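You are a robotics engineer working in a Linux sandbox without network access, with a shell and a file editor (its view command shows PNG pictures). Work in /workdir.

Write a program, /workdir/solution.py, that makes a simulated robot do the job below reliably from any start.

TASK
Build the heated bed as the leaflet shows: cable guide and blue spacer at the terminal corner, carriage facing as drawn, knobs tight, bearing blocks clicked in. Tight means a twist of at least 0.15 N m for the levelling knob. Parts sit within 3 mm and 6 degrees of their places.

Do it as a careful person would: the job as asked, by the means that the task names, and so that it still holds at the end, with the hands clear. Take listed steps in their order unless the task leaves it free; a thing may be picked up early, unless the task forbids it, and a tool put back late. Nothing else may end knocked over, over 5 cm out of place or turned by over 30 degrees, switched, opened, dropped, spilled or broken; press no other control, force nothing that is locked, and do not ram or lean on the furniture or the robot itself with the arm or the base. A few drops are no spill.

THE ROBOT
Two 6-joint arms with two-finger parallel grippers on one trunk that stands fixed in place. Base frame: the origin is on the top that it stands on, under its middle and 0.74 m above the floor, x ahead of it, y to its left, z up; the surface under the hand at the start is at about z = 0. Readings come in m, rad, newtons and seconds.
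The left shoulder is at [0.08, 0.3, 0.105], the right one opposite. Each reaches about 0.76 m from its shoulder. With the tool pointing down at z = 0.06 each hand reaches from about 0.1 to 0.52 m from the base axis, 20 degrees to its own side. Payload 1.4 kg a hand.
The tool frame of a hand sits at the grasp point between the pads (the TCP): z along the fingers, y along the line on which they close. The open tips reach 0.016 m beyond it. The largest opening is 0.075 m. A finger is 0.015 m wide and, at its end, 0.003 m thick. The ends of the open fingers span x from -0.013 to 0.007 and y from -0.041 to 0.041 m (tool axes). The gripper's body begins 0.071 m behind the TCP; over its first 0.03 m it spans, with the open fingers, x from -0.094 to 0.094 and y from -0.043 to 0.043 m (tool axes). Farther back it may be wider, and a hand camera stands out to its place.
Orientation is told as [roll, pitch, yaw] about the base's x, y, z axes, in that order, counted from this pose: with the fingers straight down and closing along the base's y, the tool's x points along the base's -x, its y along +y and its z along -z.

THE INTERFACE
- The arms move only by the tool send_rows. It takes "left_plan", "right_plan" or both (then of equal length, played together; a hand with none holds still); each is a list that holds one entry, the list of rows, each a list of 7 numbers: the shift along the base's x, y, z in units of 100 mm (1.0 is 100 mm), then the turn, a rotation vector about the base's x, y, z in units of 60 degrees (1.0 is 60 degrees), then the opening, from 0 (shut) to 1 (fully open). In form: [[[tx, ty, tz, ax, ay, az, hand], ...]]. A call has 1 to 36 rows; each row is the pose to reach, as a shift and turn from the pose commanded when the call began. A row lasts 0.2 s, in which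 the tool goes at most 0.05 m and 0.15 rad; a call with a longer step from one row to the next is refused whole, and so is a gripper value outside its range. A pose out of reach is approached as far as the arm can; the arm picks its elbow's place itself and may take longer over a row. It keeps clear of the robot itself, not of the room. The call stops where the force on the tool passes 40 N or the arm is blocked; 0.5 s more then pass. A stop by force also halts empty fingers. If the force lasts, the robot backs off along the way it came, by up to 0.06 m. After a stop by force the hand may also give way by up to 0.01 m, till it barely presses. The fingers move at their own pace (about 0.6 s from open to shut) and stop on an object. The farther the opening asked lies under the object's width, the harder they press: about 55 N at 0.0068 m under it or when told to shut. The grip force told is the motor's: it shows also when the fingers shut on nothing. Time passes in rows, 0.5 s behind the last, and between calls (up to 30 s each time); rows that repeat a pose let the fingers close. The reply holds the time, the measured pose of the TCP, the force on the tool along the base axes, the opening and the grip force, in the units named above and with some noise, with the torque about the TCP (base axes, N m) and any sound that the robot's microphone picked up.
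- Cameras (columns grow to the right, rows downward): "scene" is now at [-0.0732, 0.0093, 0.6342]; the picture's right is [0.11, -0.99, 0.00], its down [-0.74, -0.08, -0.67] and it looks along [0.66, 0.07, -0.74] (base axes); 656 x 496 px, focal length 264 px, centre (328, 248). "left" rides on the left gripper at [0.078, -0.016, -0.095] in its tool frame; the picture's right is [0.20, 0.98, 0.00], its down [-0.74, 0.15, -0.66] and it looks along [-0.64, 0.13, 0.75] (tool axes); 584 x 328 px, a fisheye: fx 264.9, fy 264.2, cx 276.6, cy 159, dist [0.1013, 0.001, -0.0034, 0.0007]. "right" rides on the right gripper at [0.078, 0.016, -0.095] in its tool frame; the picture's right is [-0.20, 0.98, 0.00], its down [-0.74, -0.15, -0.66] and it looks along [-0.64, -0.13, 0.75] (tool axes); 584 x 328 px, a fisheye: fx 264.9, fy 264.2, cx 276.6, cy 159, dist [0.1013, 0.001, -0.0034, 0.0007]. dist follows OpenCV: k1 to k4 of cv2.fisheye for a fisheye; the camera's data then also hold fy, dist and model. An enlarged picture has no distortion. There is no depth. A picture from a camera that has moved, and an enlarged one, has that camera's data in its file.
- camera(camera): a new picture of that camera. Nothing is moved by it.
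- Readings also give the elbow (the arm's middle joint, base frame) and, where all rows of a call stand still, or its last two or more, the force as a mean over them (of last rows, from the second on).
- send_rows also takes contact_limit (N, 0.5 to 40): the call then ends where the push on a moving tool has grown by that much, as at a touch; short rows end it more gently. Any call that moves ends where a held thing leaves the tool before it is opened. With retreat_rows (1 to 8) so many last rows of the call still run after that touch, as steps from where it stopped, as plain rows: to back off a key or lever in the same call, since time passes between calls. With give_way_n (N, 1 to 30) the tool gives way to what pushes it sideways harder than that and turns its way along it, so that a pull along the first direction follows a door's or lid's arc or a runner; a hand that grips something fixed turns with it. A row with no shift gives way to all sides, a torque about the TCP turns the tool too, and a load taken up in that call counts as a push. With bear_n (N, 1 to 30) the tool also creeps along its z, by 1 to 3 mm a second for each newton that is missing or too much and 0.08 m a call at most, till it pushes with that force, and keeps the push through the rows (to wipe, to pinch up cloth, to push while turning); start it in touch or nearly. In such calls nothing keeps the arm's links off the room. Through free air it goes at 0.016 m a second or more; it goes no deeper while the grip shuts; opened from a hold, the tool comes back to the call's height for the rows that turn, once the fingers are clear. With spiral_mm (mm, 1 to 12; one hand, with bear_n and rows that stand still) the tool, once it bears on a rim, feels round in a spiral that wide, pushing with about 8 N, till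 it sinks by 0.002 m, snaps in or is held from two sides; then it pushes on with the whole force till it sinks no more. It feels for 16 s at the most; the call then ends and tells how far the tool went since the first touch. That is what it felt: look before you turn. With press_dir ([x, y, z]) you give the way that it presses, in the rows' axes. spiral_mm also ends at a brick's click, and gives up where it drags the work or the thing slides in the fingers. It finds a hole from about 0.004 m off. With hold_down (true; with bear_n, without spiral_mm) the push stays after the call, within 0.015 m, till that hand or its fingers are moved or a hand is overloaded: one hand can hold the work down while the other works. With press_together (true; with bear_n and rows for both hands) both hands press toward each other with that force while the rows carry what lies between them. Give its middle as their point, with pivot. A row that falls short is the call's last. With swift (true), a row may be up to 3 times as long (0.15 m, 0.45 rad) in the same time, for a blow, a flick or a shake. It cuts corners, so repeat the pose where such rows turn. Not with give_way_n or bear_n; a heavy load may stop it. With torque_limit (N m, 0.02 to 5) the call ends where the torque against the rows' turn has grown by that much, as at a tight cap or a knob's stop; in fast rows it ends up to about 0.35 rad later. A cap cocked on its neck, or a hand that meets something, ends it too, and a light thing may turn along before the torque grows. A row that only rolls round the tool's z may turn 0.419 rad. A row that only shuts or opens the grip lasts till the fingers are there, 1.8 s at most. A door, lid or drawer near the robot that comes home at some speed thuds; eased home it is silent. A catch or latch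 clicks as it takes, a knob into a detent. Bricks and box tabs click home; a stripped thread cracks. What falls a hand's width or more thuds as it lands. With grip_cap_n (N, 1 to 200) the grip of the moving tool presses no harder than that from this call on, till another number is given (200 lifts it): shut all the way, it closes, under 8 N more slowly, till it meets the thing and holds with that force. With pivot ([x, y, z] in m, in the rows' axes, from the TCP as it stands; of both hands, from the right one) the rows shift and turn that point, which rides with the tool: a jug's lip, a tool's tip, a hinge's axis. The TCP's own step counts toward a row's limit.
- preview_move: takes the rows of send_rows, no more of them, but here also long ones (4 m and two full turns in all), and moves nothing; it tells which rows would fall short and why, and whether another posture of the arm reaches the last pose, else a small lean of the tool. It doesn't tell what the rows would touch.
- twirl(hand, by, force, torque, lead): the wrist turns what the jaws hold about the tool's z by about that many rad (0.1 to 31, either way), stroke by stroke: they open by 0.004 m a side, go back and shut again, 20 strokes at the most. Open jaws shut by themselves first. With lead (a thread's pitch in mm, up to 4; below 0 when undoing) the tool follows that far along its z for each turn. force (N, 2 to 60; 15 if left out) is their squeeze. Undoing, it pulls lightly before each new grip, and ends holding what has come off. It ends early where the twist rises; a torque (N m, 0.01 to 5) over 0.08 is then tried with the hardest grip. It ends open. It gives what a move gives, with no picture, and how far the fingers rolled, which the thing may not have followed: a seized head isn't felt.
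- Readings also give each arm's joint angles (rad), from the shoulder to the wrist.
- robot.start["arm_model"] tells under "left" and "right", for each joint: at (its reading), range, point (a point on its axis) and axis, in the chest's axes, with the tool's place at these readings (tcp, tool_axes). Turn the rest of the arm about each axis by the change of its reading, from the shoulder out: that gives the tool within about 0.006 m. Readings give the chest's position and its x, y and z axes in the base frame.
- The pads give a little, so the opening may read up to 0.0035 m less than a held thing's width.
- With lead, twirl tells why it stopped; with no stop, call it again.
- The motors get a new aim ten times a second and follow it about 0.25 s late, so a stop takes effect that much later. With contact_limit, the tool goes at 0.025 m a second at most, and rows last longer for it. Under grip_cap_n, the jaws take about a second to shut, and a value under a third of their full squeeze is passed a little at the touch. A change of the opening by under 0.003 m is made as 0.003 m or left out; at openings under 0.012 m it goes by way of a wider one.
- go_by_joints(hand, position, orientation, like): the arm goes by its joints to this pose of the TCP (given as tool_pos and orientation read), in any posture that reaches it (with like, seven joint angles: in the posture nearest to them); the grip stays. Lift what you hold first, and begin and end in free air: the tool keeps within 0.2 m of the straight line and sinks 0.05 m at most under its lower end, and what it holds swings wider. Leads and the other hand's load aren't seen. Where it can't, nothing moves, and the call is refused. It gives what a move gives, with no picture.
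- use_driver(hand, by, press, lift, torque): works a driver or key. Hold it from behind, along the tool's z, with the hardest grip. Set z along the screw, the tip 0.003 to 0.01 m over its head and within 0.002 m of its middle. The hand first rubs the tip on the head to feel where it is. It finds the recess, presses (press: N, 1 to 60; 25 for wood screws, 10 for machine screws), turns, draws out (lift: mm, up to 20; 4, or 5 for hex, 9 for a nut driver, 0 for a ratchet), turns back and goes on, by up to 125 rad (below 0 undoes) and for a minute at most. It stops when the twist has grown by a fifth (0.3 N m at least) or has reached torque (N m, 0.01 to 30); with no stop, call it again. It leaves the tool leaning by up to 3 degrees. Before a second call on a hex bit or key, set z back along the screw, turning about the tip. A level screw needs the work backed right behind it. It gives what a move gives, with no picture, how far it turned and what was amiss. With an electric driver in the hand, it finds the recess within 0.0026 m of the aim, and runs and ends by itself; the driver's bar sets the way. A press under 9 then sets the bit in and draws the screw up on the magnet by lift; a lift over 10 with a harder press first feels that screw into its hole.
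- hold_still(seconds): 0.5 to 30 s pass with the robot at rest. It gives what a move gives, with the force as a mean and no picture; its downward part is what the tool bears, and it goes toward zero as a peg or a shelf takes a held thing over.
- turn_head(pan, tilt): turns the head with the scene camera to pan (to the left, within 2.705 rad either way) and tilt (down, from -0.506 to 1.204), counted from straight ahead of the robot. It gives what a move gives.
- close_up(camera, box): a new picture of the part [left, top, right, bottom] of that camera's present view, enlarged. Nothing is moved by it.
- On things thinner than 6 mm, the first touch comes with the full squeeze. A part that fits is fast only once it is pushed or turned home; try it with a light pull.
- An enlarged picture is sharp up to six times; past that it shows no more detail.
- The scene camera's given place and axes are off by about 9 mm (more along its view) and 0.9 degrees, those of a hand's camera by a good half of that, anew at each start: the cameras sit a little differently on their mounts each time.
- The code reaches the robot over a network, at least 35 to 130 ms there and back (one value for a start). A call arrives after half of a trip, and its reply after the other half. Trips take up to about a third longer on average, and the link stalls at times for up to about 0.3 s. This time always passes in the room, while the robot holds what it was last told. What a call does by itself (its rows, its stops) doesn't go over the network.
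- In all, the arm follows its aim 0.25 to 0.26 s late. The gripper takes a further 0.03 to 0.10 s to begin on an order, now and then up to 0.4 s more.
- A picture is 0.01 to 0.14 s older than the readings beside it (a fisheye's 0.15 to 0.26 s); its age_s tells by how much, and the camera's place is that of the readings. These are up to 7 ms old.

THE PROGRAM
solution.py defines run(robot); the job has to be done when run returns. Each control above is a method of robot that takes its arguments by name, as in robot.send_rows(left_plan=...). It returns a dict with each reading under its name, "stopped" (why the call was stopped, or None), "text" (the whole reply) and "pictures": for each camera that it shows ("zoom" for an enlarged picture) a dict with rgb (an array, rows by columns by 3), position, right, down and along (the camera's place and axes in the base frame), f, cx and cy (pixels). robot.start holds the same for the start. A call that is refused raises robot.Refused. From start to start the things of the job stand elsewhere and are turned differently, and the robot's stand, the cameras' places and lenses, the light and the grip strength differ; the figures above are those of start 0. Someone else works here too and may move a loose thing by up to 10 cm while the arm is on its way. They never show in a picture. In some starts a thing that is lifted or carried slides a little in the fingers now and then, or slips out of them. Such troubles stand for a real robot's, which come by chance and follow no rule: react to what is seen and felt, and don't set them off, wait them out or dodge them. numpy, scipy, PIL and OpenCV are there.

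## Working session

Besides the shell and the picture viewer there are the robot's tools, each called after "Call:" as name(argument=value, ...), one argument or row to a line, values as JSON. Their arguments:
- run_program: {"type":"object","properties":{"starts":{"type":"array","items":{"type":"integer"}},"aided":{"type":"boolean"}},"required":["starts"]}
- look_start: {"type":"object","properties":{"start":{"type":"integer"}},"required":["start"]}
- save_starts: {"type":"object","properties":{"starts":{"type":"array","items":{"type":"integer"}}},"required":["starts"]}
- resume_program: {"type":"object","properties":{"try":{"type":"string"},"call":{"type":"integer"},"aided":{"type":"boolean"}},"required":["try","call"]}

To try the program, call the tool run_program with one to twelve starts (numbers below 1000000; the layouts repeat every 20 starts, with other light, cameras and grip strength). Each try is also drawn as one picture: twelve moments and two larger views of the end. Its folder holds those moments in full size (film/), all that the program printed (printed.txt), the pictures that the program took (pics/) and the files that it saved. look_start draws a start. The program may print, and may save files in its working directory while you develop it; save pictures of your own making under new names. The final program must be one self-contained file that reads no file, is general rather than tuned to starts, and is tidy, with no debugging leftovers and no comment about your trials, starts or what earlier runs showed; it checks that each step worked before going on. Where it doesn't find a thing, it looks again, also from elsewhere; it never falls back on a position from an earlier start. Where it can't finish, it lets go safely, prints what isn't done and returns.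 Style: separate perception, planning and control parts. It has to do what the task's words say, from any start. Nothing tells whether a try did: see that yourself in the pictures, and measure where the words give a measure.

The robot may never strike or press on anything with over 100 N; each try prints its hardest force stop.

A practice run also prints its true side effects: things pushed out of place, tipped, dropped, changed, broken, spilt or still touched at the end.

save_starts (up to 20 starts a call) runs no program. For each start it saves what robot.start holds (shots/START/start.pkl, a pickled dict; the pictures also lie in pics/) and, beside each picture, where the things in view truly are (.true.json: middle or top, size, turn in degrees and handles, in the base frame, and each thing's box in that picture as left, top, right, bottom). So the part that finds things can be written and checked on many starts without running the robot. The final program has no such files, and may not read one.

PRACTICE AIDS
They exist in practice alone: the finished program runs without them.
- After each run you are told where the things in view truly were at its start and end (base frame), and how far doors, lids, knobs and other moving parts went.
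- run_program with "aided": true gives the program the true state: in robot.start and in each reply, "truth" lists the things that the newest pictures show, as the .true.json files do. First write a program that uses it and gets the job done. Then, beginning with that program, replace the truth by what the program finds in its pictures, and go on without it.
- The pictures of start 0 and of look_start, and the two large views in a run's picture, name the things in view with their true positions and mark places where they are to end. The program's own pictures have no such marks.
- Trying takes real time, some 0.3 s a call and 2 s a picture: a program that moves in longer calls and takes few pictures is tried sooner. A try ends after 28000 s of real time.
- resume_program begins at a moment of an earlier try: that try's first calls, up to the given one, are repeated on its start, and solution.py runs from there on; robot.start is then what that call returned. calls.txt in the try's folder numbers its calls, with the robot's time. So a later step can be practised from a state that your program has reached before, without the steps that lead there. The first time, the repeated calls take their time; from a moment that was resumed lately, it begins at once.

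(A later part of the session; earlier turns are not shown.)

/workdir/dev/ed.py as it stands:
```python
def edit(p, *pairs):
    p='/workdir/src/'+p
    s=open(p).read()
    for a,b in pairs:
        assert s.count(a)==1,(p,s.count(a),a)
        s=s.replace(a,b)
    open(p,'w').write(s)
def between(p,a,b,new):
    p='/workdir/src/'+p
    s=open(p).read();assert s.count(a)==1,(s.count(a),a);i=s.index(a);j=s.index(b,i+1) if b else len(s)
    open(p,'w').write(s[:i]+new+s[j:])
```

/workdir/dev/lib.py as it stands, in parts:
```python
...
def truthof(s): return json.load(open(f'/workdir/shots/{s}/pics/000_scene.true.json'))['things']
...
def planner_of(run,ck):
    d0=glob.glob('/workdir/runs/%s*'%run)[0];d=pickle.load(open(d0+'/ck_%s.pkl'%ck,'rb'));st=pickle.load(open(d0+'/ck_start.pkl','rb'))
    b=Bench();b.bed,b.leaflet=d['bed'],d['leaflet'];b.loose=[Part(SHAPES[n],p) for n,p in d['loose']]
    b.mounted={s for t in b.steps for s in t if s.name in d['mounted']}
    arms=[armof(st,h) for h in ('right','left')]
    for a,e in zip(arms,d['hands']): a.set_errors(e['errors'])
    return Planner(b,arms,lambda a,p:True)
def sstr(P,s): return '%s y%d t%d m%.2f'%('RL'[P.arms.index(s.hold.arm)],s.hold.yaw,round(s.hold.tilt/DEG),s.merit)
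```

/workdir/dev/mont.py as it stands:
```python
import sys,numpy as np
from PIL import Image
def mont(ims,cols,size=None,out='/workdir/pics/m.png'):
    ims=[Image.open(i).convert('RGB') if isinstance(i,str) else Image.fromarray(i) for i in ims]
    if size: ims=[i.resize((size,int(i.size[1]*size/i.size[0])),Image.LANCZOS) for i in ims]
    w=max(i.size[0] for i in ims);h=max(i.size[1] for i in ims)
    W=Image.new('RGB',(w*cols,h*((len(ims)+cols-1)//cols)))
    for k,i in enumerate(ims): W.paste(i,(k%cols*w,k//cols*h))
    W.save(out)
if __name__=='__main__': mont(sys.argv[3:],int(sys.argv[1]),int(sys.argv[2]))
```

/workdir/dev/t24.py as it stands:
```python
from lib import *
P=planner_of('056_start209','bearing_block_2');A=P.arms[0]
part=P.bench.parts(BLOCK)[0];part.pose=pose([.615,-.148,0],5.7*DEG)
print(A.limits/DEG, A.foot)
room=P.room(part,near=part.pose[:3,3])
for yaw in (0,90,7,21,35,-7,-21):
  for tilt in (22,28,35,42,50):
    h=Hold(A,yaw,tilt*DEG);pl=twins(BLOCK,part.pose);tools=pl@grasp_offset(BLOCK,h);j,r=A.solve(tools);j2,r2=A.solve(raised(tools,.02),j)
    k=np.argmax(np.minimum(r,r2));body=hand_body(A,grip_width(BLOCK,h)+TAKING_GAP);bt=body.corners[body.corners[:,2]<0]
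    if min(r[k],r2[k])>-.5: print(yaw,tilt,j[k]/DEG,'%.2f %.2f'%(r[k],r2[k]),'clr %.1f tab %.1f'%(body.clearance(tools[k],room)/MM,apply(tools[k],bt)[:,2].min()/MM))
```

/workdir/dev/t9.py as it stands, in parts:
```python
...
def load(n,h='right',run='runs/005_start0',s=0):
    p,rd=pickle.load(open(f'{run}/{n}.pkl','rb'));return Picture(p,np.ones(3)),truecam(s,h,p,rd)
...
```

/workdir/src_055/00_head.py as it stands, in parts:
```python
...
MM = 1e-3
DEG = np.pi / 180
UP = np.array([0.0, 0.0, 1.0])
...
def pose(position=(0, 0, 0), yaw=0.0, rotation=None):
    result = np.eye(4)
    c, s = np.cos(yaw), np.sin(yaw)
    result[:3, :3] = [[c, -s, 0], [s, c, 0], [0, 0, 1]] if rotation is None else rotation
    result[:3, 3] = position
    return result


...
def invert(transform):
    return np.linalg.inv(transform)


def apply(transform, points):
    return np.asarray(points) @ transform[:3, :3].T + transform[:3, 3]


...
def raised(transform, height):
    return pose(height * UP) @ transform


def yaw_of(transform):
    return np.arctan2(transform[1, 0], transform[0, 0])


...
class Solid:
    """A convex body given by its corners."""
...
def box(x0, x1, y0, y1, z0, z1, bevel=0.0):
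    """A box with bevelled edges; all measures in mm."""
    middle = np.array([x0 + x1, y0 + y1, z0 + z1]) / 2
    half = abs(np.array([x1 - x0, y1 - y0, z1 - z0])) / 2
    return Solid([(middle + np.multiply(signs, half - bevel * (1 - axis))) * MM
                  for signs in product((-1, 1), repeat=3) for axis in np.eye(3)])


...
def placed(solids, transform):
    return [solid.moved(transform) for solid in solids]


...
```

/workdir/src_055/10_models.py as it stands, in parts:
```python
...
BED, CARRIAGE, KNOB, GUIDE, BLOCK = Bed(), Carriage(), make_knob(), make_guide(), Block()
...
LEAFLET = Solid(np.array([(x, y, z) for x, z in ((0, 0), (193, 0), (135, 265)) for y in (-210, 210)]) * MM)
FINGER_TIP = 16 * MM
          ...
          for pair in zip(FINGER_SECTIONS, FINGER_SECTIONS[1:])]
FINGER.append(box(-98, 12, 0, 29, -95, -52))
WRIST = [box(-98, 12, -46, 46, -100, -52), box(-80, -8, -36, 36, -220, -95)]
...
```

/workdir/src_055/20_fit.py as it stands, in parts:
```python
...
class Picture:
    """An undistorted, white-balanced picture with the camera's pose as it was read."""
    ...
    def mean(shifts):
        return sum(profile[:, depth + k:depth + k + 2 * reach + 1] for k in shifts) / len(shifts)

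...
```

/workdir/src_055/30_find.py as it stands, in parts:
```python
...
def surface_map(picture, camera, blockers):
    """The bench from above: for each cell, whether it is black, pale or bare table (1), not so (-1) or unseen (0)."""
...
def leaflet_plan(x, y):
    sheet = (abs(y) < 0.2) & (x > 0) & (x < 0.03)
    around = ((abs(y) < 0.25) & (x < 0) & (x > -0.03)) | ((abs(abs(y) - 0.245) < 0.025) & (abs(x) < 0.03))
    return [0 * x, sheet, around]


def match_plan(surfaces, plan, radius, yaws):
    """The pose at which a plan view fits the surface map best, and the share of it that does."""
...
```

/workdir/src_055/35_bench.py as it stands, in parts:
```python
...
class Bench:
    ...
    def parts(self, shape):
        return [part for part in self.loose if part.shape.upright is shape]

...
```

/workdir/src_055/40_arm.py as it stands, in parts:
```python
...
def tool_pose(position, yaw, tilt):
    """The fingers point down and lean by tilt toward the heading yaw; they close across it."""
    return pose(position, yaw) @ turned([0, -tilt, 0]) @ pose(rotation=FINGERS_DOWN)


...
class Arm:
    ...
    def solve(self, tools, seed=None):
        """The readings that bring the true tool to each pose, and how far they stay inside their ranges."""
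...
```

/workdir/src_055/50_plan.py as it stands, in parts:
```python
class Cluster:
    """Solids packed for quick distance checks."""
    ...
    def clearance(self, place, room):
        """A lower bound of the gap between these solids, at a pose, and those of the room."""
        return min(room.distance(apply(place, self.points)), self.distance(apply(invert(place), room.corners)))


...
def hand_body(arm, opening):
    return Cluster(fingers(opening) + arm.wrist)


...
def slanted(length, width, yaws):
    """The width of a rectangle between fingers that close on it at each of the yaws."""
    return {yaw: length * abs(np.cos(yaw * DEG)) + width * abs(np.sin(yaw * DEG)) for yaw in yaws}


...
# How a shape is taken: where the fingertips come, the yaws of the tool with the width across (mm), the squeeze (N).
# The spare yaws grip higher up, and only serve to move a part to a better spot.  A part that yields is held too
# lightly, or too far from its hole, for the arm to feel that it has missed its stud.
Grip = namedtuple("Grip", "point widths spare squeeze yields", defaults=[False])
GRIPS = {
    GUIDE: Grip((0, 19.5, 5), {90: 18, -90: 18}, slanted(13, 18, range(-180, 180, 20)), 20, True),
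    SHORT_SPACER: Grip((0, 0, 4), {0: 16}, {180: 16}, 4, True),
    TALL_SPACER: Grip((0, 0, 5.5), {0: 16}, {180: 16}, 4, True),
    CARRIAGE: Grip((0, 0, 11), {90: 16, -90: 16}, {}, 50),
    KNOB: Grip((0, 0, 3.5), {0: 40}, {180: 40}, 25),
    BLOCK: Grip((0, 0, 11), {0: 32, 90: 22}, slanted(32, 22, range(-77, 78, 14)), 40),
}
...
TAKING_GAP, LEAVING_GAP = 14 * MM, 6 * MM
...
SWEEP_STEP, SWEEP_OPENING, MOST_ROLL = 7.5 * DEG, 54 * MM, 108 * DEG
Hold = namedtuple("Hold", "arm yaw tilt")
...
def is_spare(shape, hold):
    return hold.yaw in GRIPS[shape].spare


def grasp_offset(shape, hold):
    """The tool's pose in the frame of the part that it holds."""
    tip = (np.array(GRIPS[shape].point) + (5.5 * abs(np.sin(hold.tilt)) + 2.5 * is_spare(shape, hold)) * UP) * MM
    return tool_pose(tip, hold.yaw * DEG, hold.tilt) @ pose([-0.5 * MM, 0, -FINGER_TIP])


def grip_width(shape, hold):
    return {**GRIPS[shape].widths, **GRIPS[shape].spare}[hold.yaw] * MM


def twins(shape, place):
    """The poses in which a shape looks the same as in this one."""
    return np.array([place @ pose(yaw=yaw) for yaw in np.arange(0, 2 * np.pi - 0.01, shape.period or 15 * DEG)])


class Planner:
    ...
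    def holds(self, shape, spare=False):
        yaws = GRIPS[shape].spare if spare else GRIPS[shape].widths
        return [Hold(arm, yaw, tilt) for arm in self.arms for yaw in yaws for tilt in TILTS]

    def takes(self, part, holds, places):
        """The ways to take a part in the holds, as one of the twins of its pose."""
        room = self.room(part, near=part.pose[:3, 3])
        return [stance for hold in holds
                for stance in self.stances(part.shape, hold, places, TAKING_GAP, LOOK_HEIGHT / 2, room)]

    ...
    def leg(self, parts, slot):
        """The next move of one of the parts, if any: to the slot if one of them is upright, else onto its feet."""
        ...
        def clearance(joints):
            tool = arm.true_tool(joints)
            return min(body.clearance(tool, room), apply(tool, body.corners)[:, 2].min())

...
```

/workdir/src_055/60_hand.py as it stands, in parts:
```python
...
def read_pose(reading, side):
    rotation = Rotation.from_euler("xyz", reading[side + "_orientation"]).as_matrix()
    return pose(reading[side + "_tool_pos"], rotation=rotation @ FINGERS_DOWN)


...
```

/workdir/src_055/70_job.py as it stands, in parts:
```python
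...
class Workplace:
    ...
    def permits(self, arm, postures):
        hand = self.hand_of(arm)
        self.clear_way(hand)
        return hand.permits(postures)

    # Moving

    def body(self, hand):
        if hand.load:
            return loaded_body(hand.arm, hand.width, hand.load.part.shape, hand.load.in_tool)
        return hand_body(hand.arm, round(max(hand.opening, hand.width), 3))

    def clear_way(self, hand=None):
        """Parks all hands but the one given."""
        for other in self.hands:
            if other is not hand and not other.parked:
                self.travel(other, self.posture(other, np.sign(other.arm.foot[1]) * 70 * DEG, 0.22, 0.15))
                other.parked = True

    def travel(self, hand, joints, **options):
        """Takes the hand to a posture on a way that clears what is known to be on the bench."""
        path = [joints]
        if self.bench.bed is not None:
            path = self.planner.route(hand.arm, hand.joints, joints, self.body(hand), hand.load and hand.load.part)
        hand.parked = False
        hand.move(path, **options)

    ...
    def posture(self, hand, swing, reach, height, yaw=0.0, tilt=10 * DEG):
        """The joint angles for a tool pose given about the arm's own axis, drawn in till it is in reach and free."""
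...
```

```bash
cd /workdir && ls runs/056_start209/pics | head -8; cat > dev/t27.py <<'EOF'
from lib import *
from PIL import Image
import re
def plan_a(x, y):
    sheet = (abs(y) < 0.21) & (x > 0) & (x < 0.03)
    around = (abs(y) < 0.26) & (abs(x) < 0.03) & ~sheet
    return [0 * x, sheet, around]
def plan_b(x, y):
    sheet = (abs(y) < 0.213) & (x > 0) & (x < 0.02)
    around = (abs(y) < 0.26) & (abs(x) < 0.02) & ~sheet
    return [0 * x, sheet, around]
out={}
for d in sorted(sum((glob.glob('/workdir/runs/%s*'%r) for r in sys.argv[1:]),[])):
    s=int(d.split('start')[1]);T={t['name']:t for t in truthof(s%20)}
    ck=pickle.load(open(d+'/ck_prepared.pkl','rb'));j=[j for j in sorted(glob.glob(d+'/pics/*scene.json')) if '/000_' not in j][0]
    wide=Picture(dict(json.load(open(j)),rgb=np.array(Image.open(j[:-4]+'png').convert('RGB'))),ck['head'][1]);cam=wide.read_pose@ck['head'][0]
    S=surface_map(wide,cam,placed(BED.rough[:1],invert(cam)@ck['bed']))
    tp=lambda t:pose([*t['centre'][:2],0],t['yaw']*DEG)
    true=invert(tp(T['heated bed']))@tp(T['leaflet'])@pose(yaw=90*DEG)@pose([-.0965,0,0])
    for n,plan in (('old',leaflet_plan),('a',plan_a),('b',plan_b)):
        p,sh=match_plan(S,plan,.28,np.arange(-40,41,2)*DEG);e=invert(true)@invert(ck['bed'])@p
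        out.setdefault(n,[]).append([*e[:2,3]/MM,yaw_of(e)/DEG,sh])
for n,v in out.items(): print(n,np.mean(v,0),np.std(v,0),np.min(v,0),np.max(v,0))
EOF
cd dev && python3 t27.py 048 056
```

```text
000_left.json
000_left.png
000_right.json
000_right.png
000_scene.json
000_scene.png
005_scene.json
005_scene.png
old [ 2.68  3.09 -0.24  0.88] [1.66 4.93 0.85 0.04] [-0.42 -8.11 -2.3   0.77] [ 5.76 11.19  1.34  0.94]
a [ 1.45  2.45 -0.08  0.86] [1.64 2.99 0.68 0.04] [-1.54 -4.17 -1.48  0.73] [4.71 7.66 1.34 0.92]
b [ 2.01  0.92 -0.08  0.88] [1.67 3.16 0.74 0.06] [-1.54 -4.88 -2.03  0.72] [5.55 6.14 1.34 0.96]
```

```bash
cd /workdir/dev && cat > /tmp/e1.py <<'EOF'
from ed import *
edit('30_find.py',('''    sheet = (abs(y) < 0.2) & (x > 0) & (x < 0.03)
    around = ((abs(y) < 0.25) & (x < 0) & (x > -0.03)) | ((abs(abs(y) - 0.245) < 0.025) & (abs(x) < 0.03))
    return [0 * x, sheet, around]
''','''    sheet = (abs(y) < 0.213) & (x > 0) & (x < 0.02)
    return [0 * x, sheet, (abs(y) < 0.26) & (abs(x) < 0.02) & ~sheet]
'''))
edit('50_plan.py',('''    tip = (np.array(GRIPS[shape].point) + (5.5 * abs(np.sin(hold.tilt)) + 2.5 * is_spare(shape, hold)) * UP) * MM
    return tool_pose(tip, hold.yaw * DEG, hold.tilt) @ pose([-0.5 * MM, 0, -FINGER_TIP])
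''','''    lean, spare = np.sin(hold.tilt), is_spare(shape, hold)
    tip = GRIPS[shape].point + apply(pose(yaw=hold.yaw * DEG), [8 * lean * spare, 0, 5.5 * abs(lean) + 2.5 * spare])
    return tool_pose(tip * MM, hold.yaw * DEG, hold.tilt) @ pose([-0.5 * MM, 0, -FINGER_TIP])
'''),('''# The spare yaws grip higher up, and only serve to move a part to a better spot.  A part that yields is held too
# lightly, or too far from its hole, for the arm to feel that it has missed its stud.
''','''# The spare yaws only serve to move a part to a better spot; they grip higher up, and reach past its corners.
# A part that yields is held too lightly, or too far from its hole, for the arm to feel that it has missed its stud.
'''))
edit('70_job.py',('''        self.clear_way(hand)
        with suppress(Trouble):
            self.travel(hand, self.posture(hand, *posture), hold=2)
''','''        self.clear_way(hand)
        hand.opening = max(hand.opening, SWEEP_OPENING)
        with suppress(Trouble):
            self.travel(hand, self.posture(hand, *posture), hold=2)
'''))
EOF
PYTHONPATH=$PYTHONPATH:. python3 /tmp/e1.py && sed -n '/^def apply/,/^def /p' ../src/00_head.py && python3 t24.py | tail -13 && cd .. && python3 dev/build.py dev/x16.py runs/056_start209/ck_bearing_block_2.pkl
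```

```text
def apply(transform, points):
    return np.asarray(points) @ transform[:3, :3].T + transform[:3, 3]


def difference(goal, start):
7 50 [16.18 41.26 82.19  8.96 92.24 -0.92] 0.52 0.48 clr -2.5 tab 9.0
21 35 [ 14.26  55.43  48.52  44.08  82.49 -13.6 ] 0.10 0.06 clr -17.7 tab 42.7
21 42 [ 13.76  47.46  66.34  27.32  80.97 -12.96] 0.28 0.24 clr -10.5 tab 27.3
21 50 [ 13.2   41.91  80.95  10.31  79.29 -11.96] 0.50 0.46 clr -2.0 tab 9.0
35 35 [ 12.7   58.97  41.47  50.26  73.99 -26.93] 0.05 0.03 clr -18.2 tab 42.7
35 42 [ 11.66  50.33  60.63  33.25  70.65 -25.75] 0.22 0.18 clr -8.3 tab 27.3
35 50 [ 10.46  44.61  75.51  16.46  66.92 -23.78] 0.41 0.37 clr 2.9 tab 9.0
-7 35 [ 17.56  56.33  46.66  45.8  100.26  12.29] 0.08 0.05 clr -3.3 tab 42.7
-7 42 [ 18.28  48.2   64.77  29.06 102.52  11.54] 0.26 0.23 clr -2.2 tab 27.3
-7 50 [ 19.1   42.59  79.42  12.18 105.05  10.29] 0.48 0.44 clr -1.0 tab 9.0
-21 35 [ 19.05  61.34  36.62  54.3  108.45  25.85] 0.04 0.01 clr -9.1 tab 42.7
-21 42 [ 20.28  52.02  57.09  36.97 112.46  24.69] 0.18 0.14 clr -9.5 tab 27.3
-21 50 [ 21.69  46.12  72.18  20.44 116.98  22.64] 0.36 0.31 clr -10.3 tab 9.0
resume at call 1483 of runs/056_start209
2546 lines
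```

```bash
cd /workdir/dev && cat > t24.py <<'EOF'
from lib import *
def prism(section, half): return Solid(np.array([(x, y, z) for x, z in section for y in (-half, half)]) * MM)
P=planner_of('056_start209','bearing_block_2');A=P.arms[0]
part=P.bench.parts(BLOCK)[0];part.pose=pose([.615,-.148,0],5.7*DEG)
L=P.bench.leaflet@pose([0,-.0095,0])
models={'wedge':[LEAFLET]}
for t in (8,20): models['slab%d'%t]=[prism(((0,0),(t,0),(135,265),(135+t,265)),210),box(0,193,-210,210,0,5),prism(((0,0),(193,0),(135,265)),180)]
for yaw in (0,7,21,35,49,-7):
  for tilt in (35,42,50):
    h=Hold(A,yaw,tilt*DEG);pl=twins(BLOCK,part.pose);tools=pl@grasp_offset(BLOCK,h);j,r=A.solve(tools);j2,r2=A.solve(raised(tools,.02),j)
    k=np.argmax(np.minimum(r,r2));body=hand_body(A,grip_width(BLOCK,h)+TAKING_GAP)
    if min(r[k],r2[k])>.05: print(yaw,tilt,'%.2f'%r2[k],*['%s %.1f %.1f'%(n,body.clearance(tools[k],Cluster(placed(m,L)))/MM,body.clearance(raised(tools[k],.02),Cluster(placed(m,L)))/MM) for n,m in models.items()])
EOF
python3 t24.py; ls ../runs/043_start129/ | grep -c jpg; grep -n -A14 "leg bearing block 3 right 0 50" ../runs/043_start129/log.txt | cut -c1-150
```

```text
0 35 0.09 wedge -15.4 -15.4 slab8 -1.4 -2.7 slab20 -6.7 -7.7
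0 42 0.28 wedge -12.5 -12.5 slab8 -1.4 -1.7 slab20 -7.9 -7.1
0 50 0.51 wedge -9.2 -9.2 slab8 -0.3 -2.1 slab20 -6.5 -6.8
7 35 0.07 wedge -21.2 -21.2 slab8 -3.4 -2.9 slab20 -5.6 -7.3
7 42 0.26 wedge -17.0 -17.0 slab8 -1.9 -3.4 slab20 -5.7 -5.7
7 50 0.48 wedge -12.0 -12.0 slab8 -1.3 -2.8 slab20 -5.9 -8.6
21 35 0.06 wedge -27.2 -25.4 slab8 -2.8 -2.4 slab20 -7.8 -7.7
21 42 0.24 wedge -20.0 -15.2 slab8 -2.1 -2.7 slab20 -8.1 -8.9
21 50 0.46 wedge -9.2 -4.1 slab8 -2.6 -2.9 slab20 -8.7 -4.1
35 42 0.18 wedge -12.1 -6.8 slab8 -2.1 -3.4 slab20 -8.3 -6.8
35 50 0.37 wedge -1.0 4.3 slab8 -1.0 4.3 slab20 -1.0 4.3
49 42 0.06 wedge -4.9 -0.3 slab8 -2.7 -0.3 slab20 -4.9 -0.3
49 50 0.23 wedge 6.4 10.6 slab8 6.4 10.6 slab20 6.4 10.6
-7 35 0.05 wedge -12.8 -12.8 slab8 -2.7 -3.0 slab20 -7.2 -6.2
-7 42 0.23 wedge -11.7 -11.7 slab8 -2.3 -2.8 slab20 -8.4 -8.4
-7 50 0.44 wedge -10.5 -10.5 slab8 -1.2 -3.2 slab20 -8.8 -8.3
541
1617:leg bearing block 3 right 0 50.00 [608.2 -137.0 -0.0 | 15.0 0.0] relay [210.0 0.0 0.0 | 30.0 0.0] -1.61 -0.14
1618-   .1299 t1459.4 r n21 lag[ 0.   0.7 -0.4 -1.  -0.   0.7] at[ 594.1 -140.    75.5] y15.6 F[-8.  -2.5 -1.5] w45.9/0 Tz0.05   
1619-   .1300 t1460.5 r n2 lag[-0.   0.3  1.6 -1.4  0.1  1.3] at[ 599.2 -142.2   66.3] y14.5 F[-0.2 -0.1  2.4] w45.9/0 Tz0.07   
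1620-  parts d513 [('be', '[609.1 -139.2 -0.0 | 0.0 0.0]')]
1621-  fit bearing block ['d514'] [609.1 -139.2 -0.0 | 0.0 0.0] -> [607.1 -139.0 1.2 | 5.2 1.0] 0.96 186 [0.05 0.04 0.04]
1622-  fit bearing block ['d515'] [609.1 -139.2 -0.0 | 30.0 0.0] -> [607.1 -139.0 1.2 | 5.2 1.1] 0.96 186 [0.05 0.04 0.04]
1623-  fit bearing block ['d516'] [609.1 -139.2 -0.0 | 60.0 0.0] -> [611.0 -139.1 0.2 | 63.7 0.5] 0.39 79 [0.16 0.22 0.14]
1624-  fit bearing block ['d517'] [609.1 -139.2 -0.0 | 90.0 0.0] -> [605.7 -135.2 4.9 | 95.0 0.3] 0.33 74 [0.16 0.74 0.43]
1625-  fit bearing block ['d518'] [609.1 -139.2 -0.0 | 120.0 0.0] -> [612.9 -137.0 -1.7 | 133.8 0.2] 0.38 76 [0.18 0.23 0.13]
1626-  fit bearing block ['d519'] [609.1 -139.2 -0.0 | 150.0 0.0] -> [607.1 -139.0 1.2 | -174.9 1.1] 0.96 186 [0.05 0.05 0.04]
1627-   .1303 t1462.1 r n2 lag[ 0.4  0.1  2.  -1.9  0.9  1.4] at[ 598.3 -142.8   47.8] y4.9 F[0.3 0.3 1.6] w45.9/0 Tz0.08   
1628-   .1304 t1462.9 r n1 lag[ 0.3 -1.8  2.1 -1.3  0.3  1.3] at[ 598.9 -141.9   47.6] y4.6 F[ 3.4 -0.2 -1.4] w45.9/0 Tz0.09   
1629-   .1305 t1463.7 r n1 lag[ 0.3 -1.7  1.4  0.3 -0.8  0.5] at[ 595.2 -141.9   44.6] y4.7 F[6.  1.9 0.4] w45.9/0 Tz-0.06   
1630-   .1306 t1464.6 r n1 lag[ 0.4  0.6  1.3 -0.8 -0.7  0.8] at[ 596.8 -139.9   36.4] y5.2 F[-5.2 -1.4  1.4] w45.9/0 Tz-0.05   
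1631-   .1307 t1465.4 r n1 lag[ 0.2  0.1  1.3 -1.  -0.7  1.2] at[ 596.1 -139.1   25.8] y5.2 F[4.5 1.6 2. ] w45.9/0 Tz-0.04   
```

Call:
resume_program(
  try="056_start209",
  call=1483,
)

```text
start 209: the program ran to its end; ended at 1691 s after 123 calls; force stops 0; side effects: none; picture: runs/057_start209/film.png
truly, at the start (base frame, m): heated bed middle [0.386, 0.05, 0.017], turned -80.0 degrees; cable guide middle [0.354, -0.176, 0.009], turned -21.0 degrees; short spacer middle [0.254, -0.258, 0.007], turned -115.0 degrees; tall spacer middle [0.184, -0.229, 0.009], turned -9.0 degrees; tall spacer middle [0.441, -0.118, 0.009], turned 100.0 degrees; tall spacer middle [0.329, -0.284, 0.009], turned 69.0 degrees; bed carriage middle [0.333, 0.353, 0.014], turned -91.0 degrees; levelling knob middle [0.318, -0.39, 0.007], turned -171.0 degrees; levelling knob middle [0.425, -0.171, 0.007], turned -34.0 degrees; levelling knob middle [0.404, -0.263, 0.007], turned 50.0 degrees; levelling knob middle [0.42, -0.334, 0.007], turned -173.0 degrees; bearing block middle [0.621, -0.143, 0.013], turned -174.0 degrees; bearing block middle [0.507, -0.236, 0.013], turned 171.0 degrees; bearing block middle [0.475, -0.409, 0.013], turned -65.0 degrees; leaflet middle [0.644, 0.11, 0.133], turned -95.0 degrees
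truly, at the end (base frame, m): heated bed middle [0.383, 0.05, 0.017], turned -82.0 degrees; bed carriage middle [0.384, 0.051, 0.036], turned -82.0 degrees; levelling knob middle [0.311, -0.046, 0.032], turned -146.0 degrees; levelling knob middle [0.455, 0.147, 0.032], turned 42.0 degrees; levelling knob middle [0.287, 0.123, 0.032], turned 53.0 degrees; levelling knob middle [0.479, -0.022, 0.032], turned -154.0 degrees; bearing block middle [0.389, 0.016, 0.039], turned 98.0 degrees; bearing block middle [0.402, 0.09, 0.039], turned 98.0 degrees; bearing block middle [0.355, 0.084, 0.039], turned -82.0 degrees; filament guide middle [0.285, -0.852, 0.045], turned -90.0 degrees; spool roller middle [0.285, -0.904, 0.02], turned 0.0 degrees
trouble: no hand reaches the part's place
trouble: no hand reaches the part's place
trouble: no hand reaches the part's place
undone []
```

```bash
cd /workdir && grep -v "fit t[0-9]\|fit bearing block.* 0\.[0-7][0-9] [0-9]* \[" runs/057_start209/log.txt | cut -c1-160 | head -48
```

```text
CHECKPOINT prepared calls 1484 time 1552.50 real 1726
TROUBLE mend no hand reaches the part's place 
CHECKPOINT trouble 1484 calls 1484 time 1552.50 real 1727
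   .1485 t1554.0 r n1 lag[ 0.1 -0.  -0.3  0.  -0.3  0.4] at[341.7  79.6  66.9] y8.5 F[ 0.6  0.8 -0.4] w27.9/0 Tz-0.02   
   .1486 t1555.0 r n1 lag[ 0.1 -0.1 -0.5  0.3 -0.3  0.6] at[342.   79.9  66.4] y8.5 F[1.3 2.6 0. ] w33.8/0 Tz-0.04   
   .1487 t1555.8 r n1 lag[-0.  -0.7 -0.5  0.1 -0.4  0.6] at[341.7  79.7  75.4] y8.6 F[ 3.7  5.2 -0.1] w33.8/0 Tz-0.03   
  parts d001 [('be', '[610.4 -151.1 -0.0 | 45.0 0.0]')]
TROUBLE mend no hand reaches the part's place 
CHECKPOINT trouble 1488 calls 1488 time 1555.80 real 1731
   .1489 t1557.6 r n1 lag[ 0.1 -0.1 -0.2 -0.3 -0.2  0.3] at[341.7  79.6  75. ] y8.7 F[1.3 2.  1.4] w33.8/0 Tz0.00   
   .1490 t1558.6 r n1 lag[ 0.2 -0.1 -0.2 -0.2 -0.1  0.6] at[341.5  79.3  75.1] y8.7 F[2.7 2.8 1.4] w40.0/0 Tz-0.06   
  parts d002 [('be', '[610.7 -151.9 -0.0 | 45.0 0.0]')]
TROUBLE mend no hand reaches the part's place 
CHECKPOINT trouble 1491 calls 1491 time 1558.60 real 1734
   .1492 t1560.4 r n1 lag[ 0.  -0.  -0.3 -0.3 -0.3  0.4] at[341.6  79.4  74.7] y8.8 F[-1.  -1.5 -0.2] w40.0/0 Tz-0.01   
   .1493 t1561.4 r n1 lag[ 0.  -0.1 -0.2 -0.3 -0.3  0.4] at[341.8  79.6  75. ] y8.8 F[-1.2 -1.9 -1.1] w45.9/0 Tz-0.01   
  parts d003 [('be', '[609.9 -151.5 -0.0 | 45.0 0.0]')]
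leg bearing block 3 right 0 50.00 [609.9 -151.5 -0.0 | 45.0 0.0] relay [460.0 -100.0 0.0 | 30.0 0.0] -0.51 -0.43
   .1496 t1573.8 r n14 lag[ 0.2  0.8 -0.8  0.6  0.1  1. ] at[ 600.5 -156.1   78.9] y45.0 F[-10.3  -1.5  -1.3] w45.9/0 Tz0.07   
   .1497 t1574.8 r n2 lag[-0.3  0.5  0.7 -0.6 -0.6  0.3] at[ 604.  -160.2   68.1] y45.0 F[ 1.3 -0.7  1.9] w45.9/0 Tz-0.04   
  parts d004 [('be', '[617.2 -147.2 -0.0 | 0.0 0.0]')]
leg bearing block 3 right 49 50.00 [615.2 -149.2 -0.0 | 5.6 0.0] relay [485.0 -150.0 0.0 | -60.0 0.0] -1.92 -1.63
   .1501 t1587.7 r n2 lag[-0.3  1.1 -1.3  1.2 -0.7  0.1] at[ 612.1 -154.9   82.5] y54.5 F[-7.2  0.  -1.5] w51.8/0 Tz-0.01   
   .1502 t1588.7 r n2 lag[ 0.2  0.7  0.5 -0.5  0.1  0.4] at[ 613.2 -155.6   69.1] y54.5 F[ 1.3 -1.2  2.1] w51.8/0 Tz-0.01   
  parts d033 [('be', '[617.1 -146.4 -0.0 | 15.0 0.0]')]
   .1506 t1592.1 r n1 lag[ 0.1 -0.6  0.4 -0.5 -0.1  0.9] at[ 612.4 -155.3   53.5] y53.9 F[10.   0.1  0.7] w51.8/0 Tz0.05   
   .1507 t1592.9 r n1 lag[ 0.2  0.5  0.   0.2 -0.6  0.8] at[ 612.2 -154.5   53.1] y54.1 F[-11.1  -0.7  -0.9] w51.8/0 Tz-0.06   
   .1508 t1593.7 r n1 lag[ 0.2 -0.7  0.6 -0.5 -0.6  0.9] at[ 612.3 -154.1   47.8] y54.1 F[4.9 0.  0.6] w51.8/0 Tz-0.03   
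   .1509 t1594.5 r n1 lag[ 0.1  0.6  1.1 -0.9  0.2  0.7] at[ 612.2 -152.    41.7] y54.3 F[ 1.4 -0.5  2.5] w51.8/0 Tz0.02   
   .1510 t1595.4 r n1 lag[-0.3  0.6  0.6 -0.7  0.1  0.1] at[ 610.9 -154.    31.6] y54.0 F[-0.9 -0.1  2. ] w51.8/0 Tz-0.01   
   .1511 t1596.2 r n1 lag[-0.3 -0.7  0.7 -0.7 -0.6  0.3] at[ 612.3 -153.7   32.8] y54.3 F[8.4 0.8 1.1] w51.8/0 Tz-0.01   
   .1512 t1597.0 r n1 lag[ 0.1  0.7  0.6 -0.3 -0.1  0.8] at[ 612.9 -154.6   29.9] y54.0 F[ 2.1 -0.9  1.7] w51.8/0 Tz0.04   
   .1513 t1597.8 r n1 lag[ 0.1 -0.8  0.5  0.2 -0.6  0.8] at[ 610.  -154.1   29.4] y54.2 F[-1.4 -0.4 -1.9] w51.8/0 Tz0.00   
   .1514 t1598.6 r n1 lag[ 0.2  0.7  0.4 -0.6 -0.4  0.9] at[ 610.2 -153.6   28.1] y54.3 F[-4.4 -0.3  1.5] w51.8/0 Tz-0.06   
   .1515 t1599.5 r n1 lag[ 0.2 -1.  -0.7 -0.2  0.3  0.7] at[ 611.4 -153.7   28. ] y54.1 F[-1.4 -0.8 -2.5] w51.8/0 Tz0.01   
  fit bearing block ['d062'] [614.7 -148.7 1.4 | 5.2 0.0] -> [616.3 -148.7 2.3 | 5.7 0.9] 0.98 206 [0.08 0.06 0.02]
   .1518 t1601.7 r n1 lag[ 0.2 -1.  -0.5 -0.4  0.2  0.8] at[ 612.2 -153.8   28.5] y54.1 F[-0.8 -0.8 -0.3] w36.3/32 Tz0.02 {'grip_cap_n': 40}  
   .1519 t1602.5 r n1 lag[ 0.1 -1.5 -0.7  0.7  0.2  0.7] at[ 611.7 -153.7   41.4] y54.0 F[ 4.1  0.8 -3.2] w36.3/32 Tz0.00   
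   .1520 t1603.3 r n1 lag[ 0.1 -1.9  0.   0.1  0.3  0.7] at[ 612.1 -153.7   43.7] y54.0 F[-1.2 -0.3 -1.7] w36.3/32 Tz0.05   
CHECKPOINT held bearing block 3 calls 1520 time 1603.30 real 1786
   .1521 t1606.7 r n12 lag[ 0.1  0.9  0.  -0.5  0.2  0.8] at[ 477.3 -150.4   51.7] y-11.7 F[0.2 0.6 3.2] w36.3/32 Tz0.07   
   .1522 t1607.8 r n2 lag[ 0.1  0.4  0.3 -0.8  0.2  0.8] at[ 478.1 -150.2   34.8] y-11.7 F[0.9 0.7 2. ] w36.3/32 Tz0.02   
  fit bearing block ['d063'] [484.1 -151.4 8.5 | -60.1 0.7] -> [483.1 -150.0 9.1 | -62.2 1.2] 0.95 158 [0.07 0.06 0.03]
  in tool [15.9 -0.2 21.8 | -120.4 130.4] -> [16.7 0.8 20.5 | -118.9 130.2] [-1.73 -0.21  0.59 -0.5  -0.4  -2.13]
   .1525 t1608.9 r n1 lag[-0.3 -1.   0.7 -1.4 -0.5 -0.1] at[ 479.8 -151.    30.2] y-9.6 F[ 3.2  3.3 -1.5] w36.3/32 Tz-0.04   
   .1526 t1609.7 r n1 lag[ 0.2  0.4  0.8 -1.1  0.5  0.4] at[ 481.6 -151.1   26.9] y-9.4 F[0.2 0.3 3.5] w36.3/32 Tz0.01   
   .1527 t1610.5 r n1 lag[ 0.2  0.5  0.9 -0.6  0.1  1. ] at[ 482.7 -151.    25.1] y-9.6 F[1.2 0.4 2.5] w36.3/32 Tz0.08   
   .1528 t1611.3 r n1 lag[ 0.2 -0.7  1.1  0.3 -0.9  1.1] at[ 482.4 -150.7   25.5] y-9.6 F[5.9 3.3 0.5] w36.3/32 Tz0.00   
```

```bash
cd /workdir/dev && cat > /tmp/e2.py <<'EOF'
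from ed import *
edit('10_models.py',('FINGER.append(box(-98, 12, 0, 29, -95, -52))','FINGER.append(box(-98, 12, 0, 29, -74, -52))'))
EOF
PYTHONPATH=$PYTHONPATH:. python3 /tmp/e2.py && cat > t24.py <<'EOF'
from lib import *
P=planner_of('056_start209','bearing_block_2');A=P.arms[0]
part=P.bench.parts(BLOCK)[0];L=P.bench.leaflet@pose([0,-.0095,0]);slot=[s for s in P.bench.steps[-1] if s not in P.bench.mounted][0]
for dx in (0,.008):
 for dy in (-12,-8,-4,0,4,8):
  part.pose=pose([.615+dx,-.148,0],5.7*DEG);P.bench.leaflet=L@pose([0,dy*MM,0]);leg=P.leg([part],slot)
  print(dx,dy,leg and sstr(P,leg.take),[sstr(P,s) for s in sorted(P.takes(part,P.holds(BLOCK)+P.holds(BLOCK,True),twins(BLOCK,part.pose)),key=lambda s:-s.merit)[:4]])
EOF
python3 t24.py
```

```text
0 -12 None []
0 -8 R y49 t50 m-3.27 ['R y49 t50 m-3.27']
0 -4 R y49 t50 m-2.98 ['R y49 t50 m-2.98']
0 0 R y49 t50 m-2.33 ['R y49 t50 m-2.33']
0 4 R y49 t50 m-1.92 ['R y49 t50 m-1.92']
0 8 R y49 t50 m-1.92 ['R y49 t50 m-1.92', 'R y35 t50 m-2.94']
0.008 -12 None []
0.008 -8 None []
0.008 -4 None []
0.008 0 R y49 t50 m-3.05 ['R y49 t50 m-3.05']
0.008 4 R y49 t50 m-2.73 ['R y49 t50 m-2.73']
0.008 8 R y49 t50 m-2.06 ['R y49 t50 m-2.06']
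```

```bash
cd /workdir/dev && cat > t28.py <<'EOF'
from lib import *
def prism(section, half): return Solid(np.array([(x, y, z) for x, z in section for y in (-half, half)]) * MM)
P=planner_of('056_start209','bearing_block_2');A=P.arms[0]
part=P.bench.parts(BLOCK)[0];part.pose=pose([.615,-.148,0],5.7*DEG)
L=P.bench.leaflet@pose([0,-.0095,0])
models={'wedge':[LEAFLET]}
for t in (6,12,20): models['slab%d'%t]=[prism(((0,0),(t,0),(135,265),(135+t,265)),210),box(0,193,-210,210,0,5),prism(((0,0),(193,0),(135,265)),180)]
for yaw in (-21,-7,0,7,21,35,49):
  for tilt in (35,42,50):
    h=Hold(A,yaw,tilt*DEG);pl=twins(BLOCK,part.pose);tools=pl@grasp_offset(BLOCK,h);j,r=A.solve(tools);j2,r2=A.solve(raised(tools,.02),j)
    k=np.argmax(np.minimum(r,r2));body=hand_body(A,grip_width(BLOCK,h)+TAKING_GAP)
    if min(r[k],r2[k])>.05: print(yaw,tilt,'%.2f'%r2[k],*['%s %.1f %.1f'%(n,body.clearance(tools[k],Cluster(placed(m,L)))/MM,body.clearance(raised(tools[k],.02),Cluster(placed(m,L)))/MM) for n,m in models.items()])
EOF
python3 t28.py
```

```text
-21 42 0.14 wedge -18.5 -15.4 slab6 -2.2 -2.0 slab12 -5.3 -5.3 slab20 -8.8 -8.5
-21 50 0.31 wedge -18.8 -16.5 slab6 -2.3 -2.2 slab12 -5.3 -4.8 slab20 -8.8 -8.5
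-7 35 0.05 wedge -12.8 -12.8 slab6 -2.4 -2.4 slab12 -4.3 -4.1 slab20 -6.1 -5.9
-7 42 0.23 wedge -11.7 -11.7 slab6 -2.1 -1.3 slab12 -5.2 -4.6 slab20 -5.5 -6.4
-7 50 0.44 wedge -10.5 -10.5 slab6 -2.5 -2.5 slab12 -4.4 -5.3 slab20 -7.8 -7.9
0 35 0.09 wedge -15.4 -15.4 slab6 -0.3 -1.6 slab12 -1.8 -4.6 slab20 -3.9 -5.5
0 42 0.28 wedge -12.5 -12.5 slab6 -0.8 -2.3 slab12 -2.9 -3.1 slab20 -5.7 -7.2
0 50 0.51 wedge -9.2 -9.2 slab6 -2.4 -2.4 slab12 -3.5 -4.6 slab20 -6.5 -7.0
7 35 0.07 wedge -21.2 -21.2 slab6 0.1 -2.2 slab12 -0.4 -3.2 slab20 -5.6 -7.3
7 42 0.26 wedge -17.0 -17.0 slab6 -1.8 -1.6 slab12 -1.9 -4.6 slab20 -7.0 -7.8
7 50 0.48 wedge -12.0 -12.0 slab6 -1.4 -1.0 slab12 -5.2 -4.7 slab20 -8.2 -8.8
21 35 0.06 wedge -27.2 -25.4 slab6 -0.9 -2.6 slab12 -2.7 -4.1 slab20 -8.8 -7.8
21 42 0.24 wedge -20.0 -15.2 slab6 -2.1 -2.3 slab12 -4.0 -4.7 slab20 -7.6 -8.5
21 50 0.46 wedge -9.2 -4.1 slab6 -2.1 -2.5 slab12 -5.3 -4.1 slab20 -8.7 -4.1
35 42 0.18 wedge -12.1 -6.8 slab6 -1.7 -2.4 slab12 -5.2 -5.3 slab20 -8.8 -6.8
35 50 0.37 wedge -1.0 4.3 slab6 -1.0 4.3 slab12 -1.0 4.3 slab20 -1.0 4.3
49 42 0.06 wedge -4.9 -0.3 slab6 -2.6 -0.3 slab12 -4.9 -0.3 slab20 -4.9 -0.3
49 50 0.23 wedge 6.4 10.6 slab6 6.4 10.6 slab12 6.4 10.6 slab20 6.4 10.6
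```

```bash
cd /workdir/dev && cat > /tmp/e3.py <<'EOF'
from ed import *
edit('50_plan.py',('slanted(32, 22, range(-77, 78, 14))','slanted(32, 22, np.r_[-84:0:7, 7:90:7])'))
EOF
PYTHONPATH=$PYTHONPATH:. python3 /tmp/e3.py && time python3 t24.py
```

```text
0 -12 R y56 t50 m-3.74 ['R y56 t50 m-3.74']
0 -8 R y56 t50 m-2.74 ['R y56 t50 m-2.74', 'R y49 t50 m-3.27']
0 -4 R y56 t50 m-2.29 ['R y56 t50 m-2.29', 'R y49 t50 m-2.98']
0 0 R y56 t50 m-2.25 ['R y56 t50 m-2.25', 'R y49 t50 m-2.33', 'R y42 t50 m-2.98']
0 4 R y49 t50 m-1.92 ['R y49 t50 m-1.92', 'R y56 t50 m-2.25', 'R y42 t50 m-2.49']
0 8 R y42 t50 m-1.69 ['R y42 t50 m-1.69', 'R y49 t50 m-1.92', 'R y56 t50 m-2.25', 'R y35 t50 m-2.94']
0.008 -12 None []
0.008 -8 R y56 t50 m-3.84 ['R y56 t50 m-3.84']
0.008 -4 R y56 t50 m-3.24 ['R y56 t50 m-3.24']
0.008 0 R y56 t50 m-2.44 ['R y56 t50 m-2.44', 'R y49 t50 m-3.05']
0.008 4 R y56 t50 m-2.44 ['R y56 t50 m-2.44', 'R y49 t50 m-2.73']
0.008 8 R y49 t50 m-2.06 ['R y49 t50 m-2.06', 'R y56 t50 m-2.44', 'R y42 t50 m-2.68']
real	5m22.469s
user	5m30.652s
sys	0m0.690s
```

```bash
cd /workdir && for s in 201 207; do f=runs/056_start$s/log.txt; for n in $(grep -n "TROUBLE" $f | cut -d: -f1); do echo "== $s"; awk -v n=$n 'NR>=n-6 && NR<=n+12' $f | cut -c1-150 | grep -v "fit t[0-9]\|tile.*\[\]"; done; done
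```

```text
== 201
   .174 t171.0 r n14 lag[ 0.2 -0.3  0.8 -1.3  0.1  0.2] at[ 277.1 -136.5   80.3] y29.8 F[3.5 0.4 2.1] w29.6/0 Tz0.09   
   .175 t171.9 r n2 lag[ 0.3  0.7  0.7 -0.8 -0.1  0.3] at[ 277.5 -133.9   63.8] y30.1 F[-0.6 -0.1  2.4] w29.6/0 Tz-0.01   
  parts d066 [('kn', '[326.8 -162.8 0.0 | 15.0 0.0]'), ('kn', '[519.2 -296.0 0.0 | 0.0 0.0]'), ('be', '[430.8 -266.8 -0.0 | 105.0 0.0]'), ('be', '[520
  fit orange spacer ['d067'] [265.4 -126.7 0.0 | 0.0 0.0] -> [265.4 -126.7 -0.0 | 0.0 0.0] 0.00 0 [4. 4. 2.]
  fit orange spacer ['d068'] [265.4 -126.7 -0.0 | 0.0 0.0] -> [265.4 -126.7 -0.0 | -0.0 0.0] 0.00 0 [5. 5. 6.]
  fit orange spacer ['d069'] [265.4 -126.7 0.0 | 0.0 0.0] -> [265.4 -126.7 -0.0 | 0.0 0.0] 0.00 0 [5. 5. 6.]
TROUBLE install the orange spacer is not seen where it was 
CHECKPOINT trouble 178 calls 178 time 171.90 real 288
   .179 t173.2 r n1 lag[-0.1 -0.1  0.3 -0.5 -0.1 -0. ] at[ 277.3 -133.3   64. ] y30.2 F[3.  3.8 1.2] w29.6/0 Tz-0.08   
   .180 t174.4 r n1 lag[-0.2 -0.2  0.4 -0.6 -0.2 -0. ] at[ 277.5 -133.2   63.9] y30.2 F[ 0.1 -0.6  0.4] w35.6/0 Tz-0.05   
   .181 t175.1 r n1 lag[-0.1 -0.6 -0.7  0.5 -0.2 -0. ] at[ 276.8 -133.7   72.9] y30.2 F[ 0.2  1.1 -3.8] w35.6/0 Tz-0.05   
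  parts d070 [('kn', '[328.6 -163.3 0.0 | 15.0 0.0]'), ('kn', '[519.2 -297.2 0.0 | 0.0 0.0]'), ('be', '[433.0 -268.7 -0.0 | 105.0 0.0]'), ('be', '[524
leg orange spacer 3 left 0 8.00 [226.9 -101.2 0.0 | 0.0 0.0]  [259.5 131.8 4.0 | -45.6 0.0] 0.77 0.30
   .184 t180.9 r n13 lag[-0.3  0.3 -0.6  0.6 -0.4 -0.2] at[ 135.3 -507.5  148.7] y-69.8 F[-1.8  4.5 -4.5] w35.6/0 Tz0.01   
   .185 t187.0 l n27 lag[ 0.3  1.2 -1.7  0.6  0.6  0.5] at[225.9 -99.9  74.8] y-60.1 F[-2.2  6.2  0.1] w30.0/0 Tz0.01   
   .186 t188.0 l n2 lag[ 0.  -0.2  0.1 -0.5  0.4  0.3] at[ 224.5 -101.7   64.5] y-60.2 F[ 4.3 -8.6  2.4] w30.0/0 Tz0.04   
  parts d071 [('kn', '[446.8 -103.9 0.0 | 15.0 0.0]'), ('be', '[524.4 -85.9 0.0 | 90.0 0.0]'), ('or', '[229.2 -99.8 0.0 | 0.0 0.0]'), ('or', '[280.3 -
  fit orange spacer ['d072'] [229.2 -99.8 0.0 | 0.0 0.0] -> [229.3 -100.2 2.0 | -0.0 0.2] 1.00 201 [0.04 0.04 0.09]
   .192 t189.4 l n1 lag[-0.4  1.  -0.8  0.  -0.3 -0.5] at[226.2 -98.4  39.7] y-59.9 F[-1.4  3.   1. ] w30.0/0 Tz0.02   
== 201
   .952 t1045.0 r n1 lag[ 0.2 -0.7  0.6 -0.5 -0.   0.9] at[ 335.6 -265.8   24.6] y-90.3 F[ 1.  -0.6  0.1] w37.6/0 Tz0.00   
   .953 t1046.0 r n2 lag[ 0.1 -1.  -0.5  0.9  0.   0.8] at[ 335.3 -265.7   54.8] y-90.3 F[ 2.  -1.  -2.1] w37.6/0 Tz-0.05   
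leg bearing block 2 right 0 22.00 [527.9 -206.4 -0.0 | 150.0 0.0]  [314.2 86.0 25.0 | 89.1 0.0] 0.48 -0.18
   .954 t1052.9 r n12 lag[ 0.3  0.5 -0.3  0.1  0.3  0.5] at[ 520.1 -204.7   84.3] y-30.0 F[-8.6 -2.2 -3. ] w45.6/0 Tz-0.02   
   .955 t1053.8 r n2 lag[ 0.3  0.1 -0.  -0.  -0.2  0.8] at[ 522.6 -202.1   63.4] y-29.6 F[-2.7 -0.8  0.1] w45.6/0 Tz-0.05   
  parts d418 [('be', '[526.5 -88.4 -0.0 | 75.0 0.0]'), ('be', '[436.8 -269.4 -0.0 | 105.0 0.0]')]
TROUBLE install the bearing block is not seen where it was 
CHECKPOINT trouble 956 calls 956 time 1053.80 real 1746
   .957 t1054.8 r n1 lag[ 0.1 -0.5 -0.   0.  -0.3  0.9] at[ 522.9 -202.    64.2] y-29.5 F[1.5 0.6 0.8] w45.6/0 Tz0.02   
   .958 t1055.6 r n1 lag[ 0.2 -0.5  0.  -0.  -0.1  0.9] at[ 522.9 -201.7   64.3] y-29.5 F[ 2.   1.  -1.2] w51.6/0 Tz0.03   
   .959 t1056.4 r n1 lag[ 0.1  0.1 -0.3  0.4 -0.2  0.9] at[ 522.9 -201.7   75.6] y-29.5 F[-6.1 -1.7 -3. ] w51.6/0 Tz-0.03   
  parts d419 [('be', '[527.9 -87.2 0.0 | 75.0 0.0]'), ('be', '[437.0 -270.0 -0.0 | 105.0 0.0]')]
leg bearing block 2 right 0 15.00 [335.2 -274.2 0.0 | -90.0 0.0]  [314.2 86.0 25.0 | 89.1 0.0] 0.56 -0.29
   .962 t1063.8 r n16 lag[-0.3 -0.7  0.2  0.9 -0.4  0.3] at[ 334.4 -276.5   83.4] y89.9 F[ 2.4  1.8 -0.2] w45.6/0 Tz-0.01   
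   .963 t1064.8 r n2 lag[-0.2  0.5  0.5 -0.2  0.3  0.6] at[ 336.9 -277.9   69.3] y90.1 F[ 2.  -0.1  1.7] w45.6/0 Tz-0.03   
  parts d420 [('be', '[338.1 -267.0 0.0 | 90.0 0.0]'), ('be', '[433.9 -272.0 0.0 | 105.0 0.0]'), ('be', '[519.5 -96.3 0.0 | 45.0 0.0]')]
  fit bearing block ['d421'] [338.1 -267.0 0.0 | 90.0 0.0] -> [338.4 -264.4 -2.3 | 91.1 0.2] 0.62 174 [0.08 0.05 0.14]
  fit bearing block ['d422'] [338.1 -267.0 0.0 | 120.0 0.0] -> [338.4 -264.4 -2.2 | 91.1 0.2] 0.62 174 [0.08 0.05 0.14]
  fit bearing block ['d423'] [338.1 -267.0 0.0 | 150.0 0.0] -> [340.2 -259.1 -10.3 | 148.0 0.1] 0.13 39 [0.09 0.16 0.21]
== 207
   .928 t1130.2 r n1 lag[ 0.2 -1.   0.8 -0.8  0.4  0.4] at[ 460.7 -168.6   29.8] y-30.6 F[6.5 1.7 0.5] w46.0/0 Tz-0.01   
   .929 t1131.1 r n1 lag[ 0.1  0.2  1.1 -0.7 -0.5  0.2] at[ 462.2 -167.5   29.3] y-30.6 F[1.7 0.3 2. ] w46.0/0 Tz-0.03   
   .930 t1131.9 r n1 lag[-0.2 -1.   0.7 -0.1 -0.5  0.3] at[ 458.1 -169.    28.2] y-30.6 F[ 1.1  0.2 -0.2] w46.0/0 Tz-0.02   
  fit bearing block ['d393'] [466.2 -171.2 0.1 | -30.6 0.0] -> [466.3 -171.2 0.7 | -30.8 0.5] 1.00 349 [0.05 0.03 0.03]
   .933 t1134.1 r n1 lag[-0.2 -1.1  0.9 -0.4 -0.4  0.3] at[ 458.  -168.9   28.3] y-30.5 F[ 1.8  1.6 -0.1] w31.3/32 Tz-0.03 {'grip_cap_n': 40}  
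   .934 t1136.1 r n1 lag[0. 0. 0. 0. 0. 0.] at[ 457.5 -168.8   48.4] y-30.4 F[ 0.7 -0.6 -0.4] w0.0/14 Tz0.03  stopped in row 1 (right hand): the held 
TROUBLE install the right hand was stopped: stopped in row 1 (right hand): the held thing left the tool; the commanded pose is now the measured one 
CHECKPOINT trouble 934 calls 934 time 1136.10 real 1678
   .935 t1136.9 r n1 lag[-0.  -0.4  0.2 -0.2  0.   0.3] at[ 457.6 -168.5   48.5] y-30.9 F[ 2.6  1.1 -0.2] w0.0/42 Tz0.08   
   .936 t1138.0 r n1 lag[ 0.1 -0.3  0.  -0.   0.1  0.3] at[ 457.1 -168.5   48.3] y-30.9 F[2.  1.7 1.2] w6.0/0 Tz0.01   
   .937 t1139.1 r n2 lag[-0.  -1.5 -0.4  0.2 -0.   0.2] at[ 455.6 -168.9   71.6] y-31.0 F[-4.5 -2.  -3.5] w6.0/0 Tz0.02   
  parts d394 [('be', '[457.2 -176.7 -0.0 | 150.0 0.0]'), ('be', '[449.2 -314.9 -0.0 | 75.0 0.0]')]
   .940 t1144.3 r n17 lag[-0.8 -0.5  0.6  0.4 -1.  -0.9] at[ 137.4 -505.6  151.3] y-70.9 F[ 4.6 -3.7  2.7] w6.0/0 Tz-0.07   
   .941 t1148.3 l n16 lag[ 0.   1.1 -1.5  0.1  0.5 -0.5] at[309.8  77.4  89.7] y0.8 F[-3.6  3.8 -1.2] w30.3/0 Tz-0.08   
   .942 t1149.4 l n2 lag[-0.3  1.1 -0.2  0.1  0.4 -0.5] at[311.8  77.4  77.3] y1.2 F[-0.2 -1.4  1.5] w30.3/0 Tz-0.06   
  fit heated bed ['d395'] [289.4 42.1 0.0 | -88.6 0.0] -> [288.4 40.5 0.6 | -88.7 0.1] 0.97 229 [0.15 0.05 0.07]
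  fit heated bed ['d396', 'd397'] [288.4 40.5 0.6 | -88.7 0.1] -> [288.3 40.4 0.5 | -88.8 0.1] 0.95 583 [0.08 0.03 0.06]
  fit bearing block ['d398'] [311.6 77.0 25.5 | -88.8 0.1] -> [311.6 77.0 25.5 | -88.8 0.1] 0.00 0 [1. 1. 2.]
  fit bearing block ['d399'] [311.6 77.0 26.1 | -88.8 0.1] -> [311.6 77.0 26.1 | -88.8 0.1] 0.00 0 [3. 3. 4.]
```

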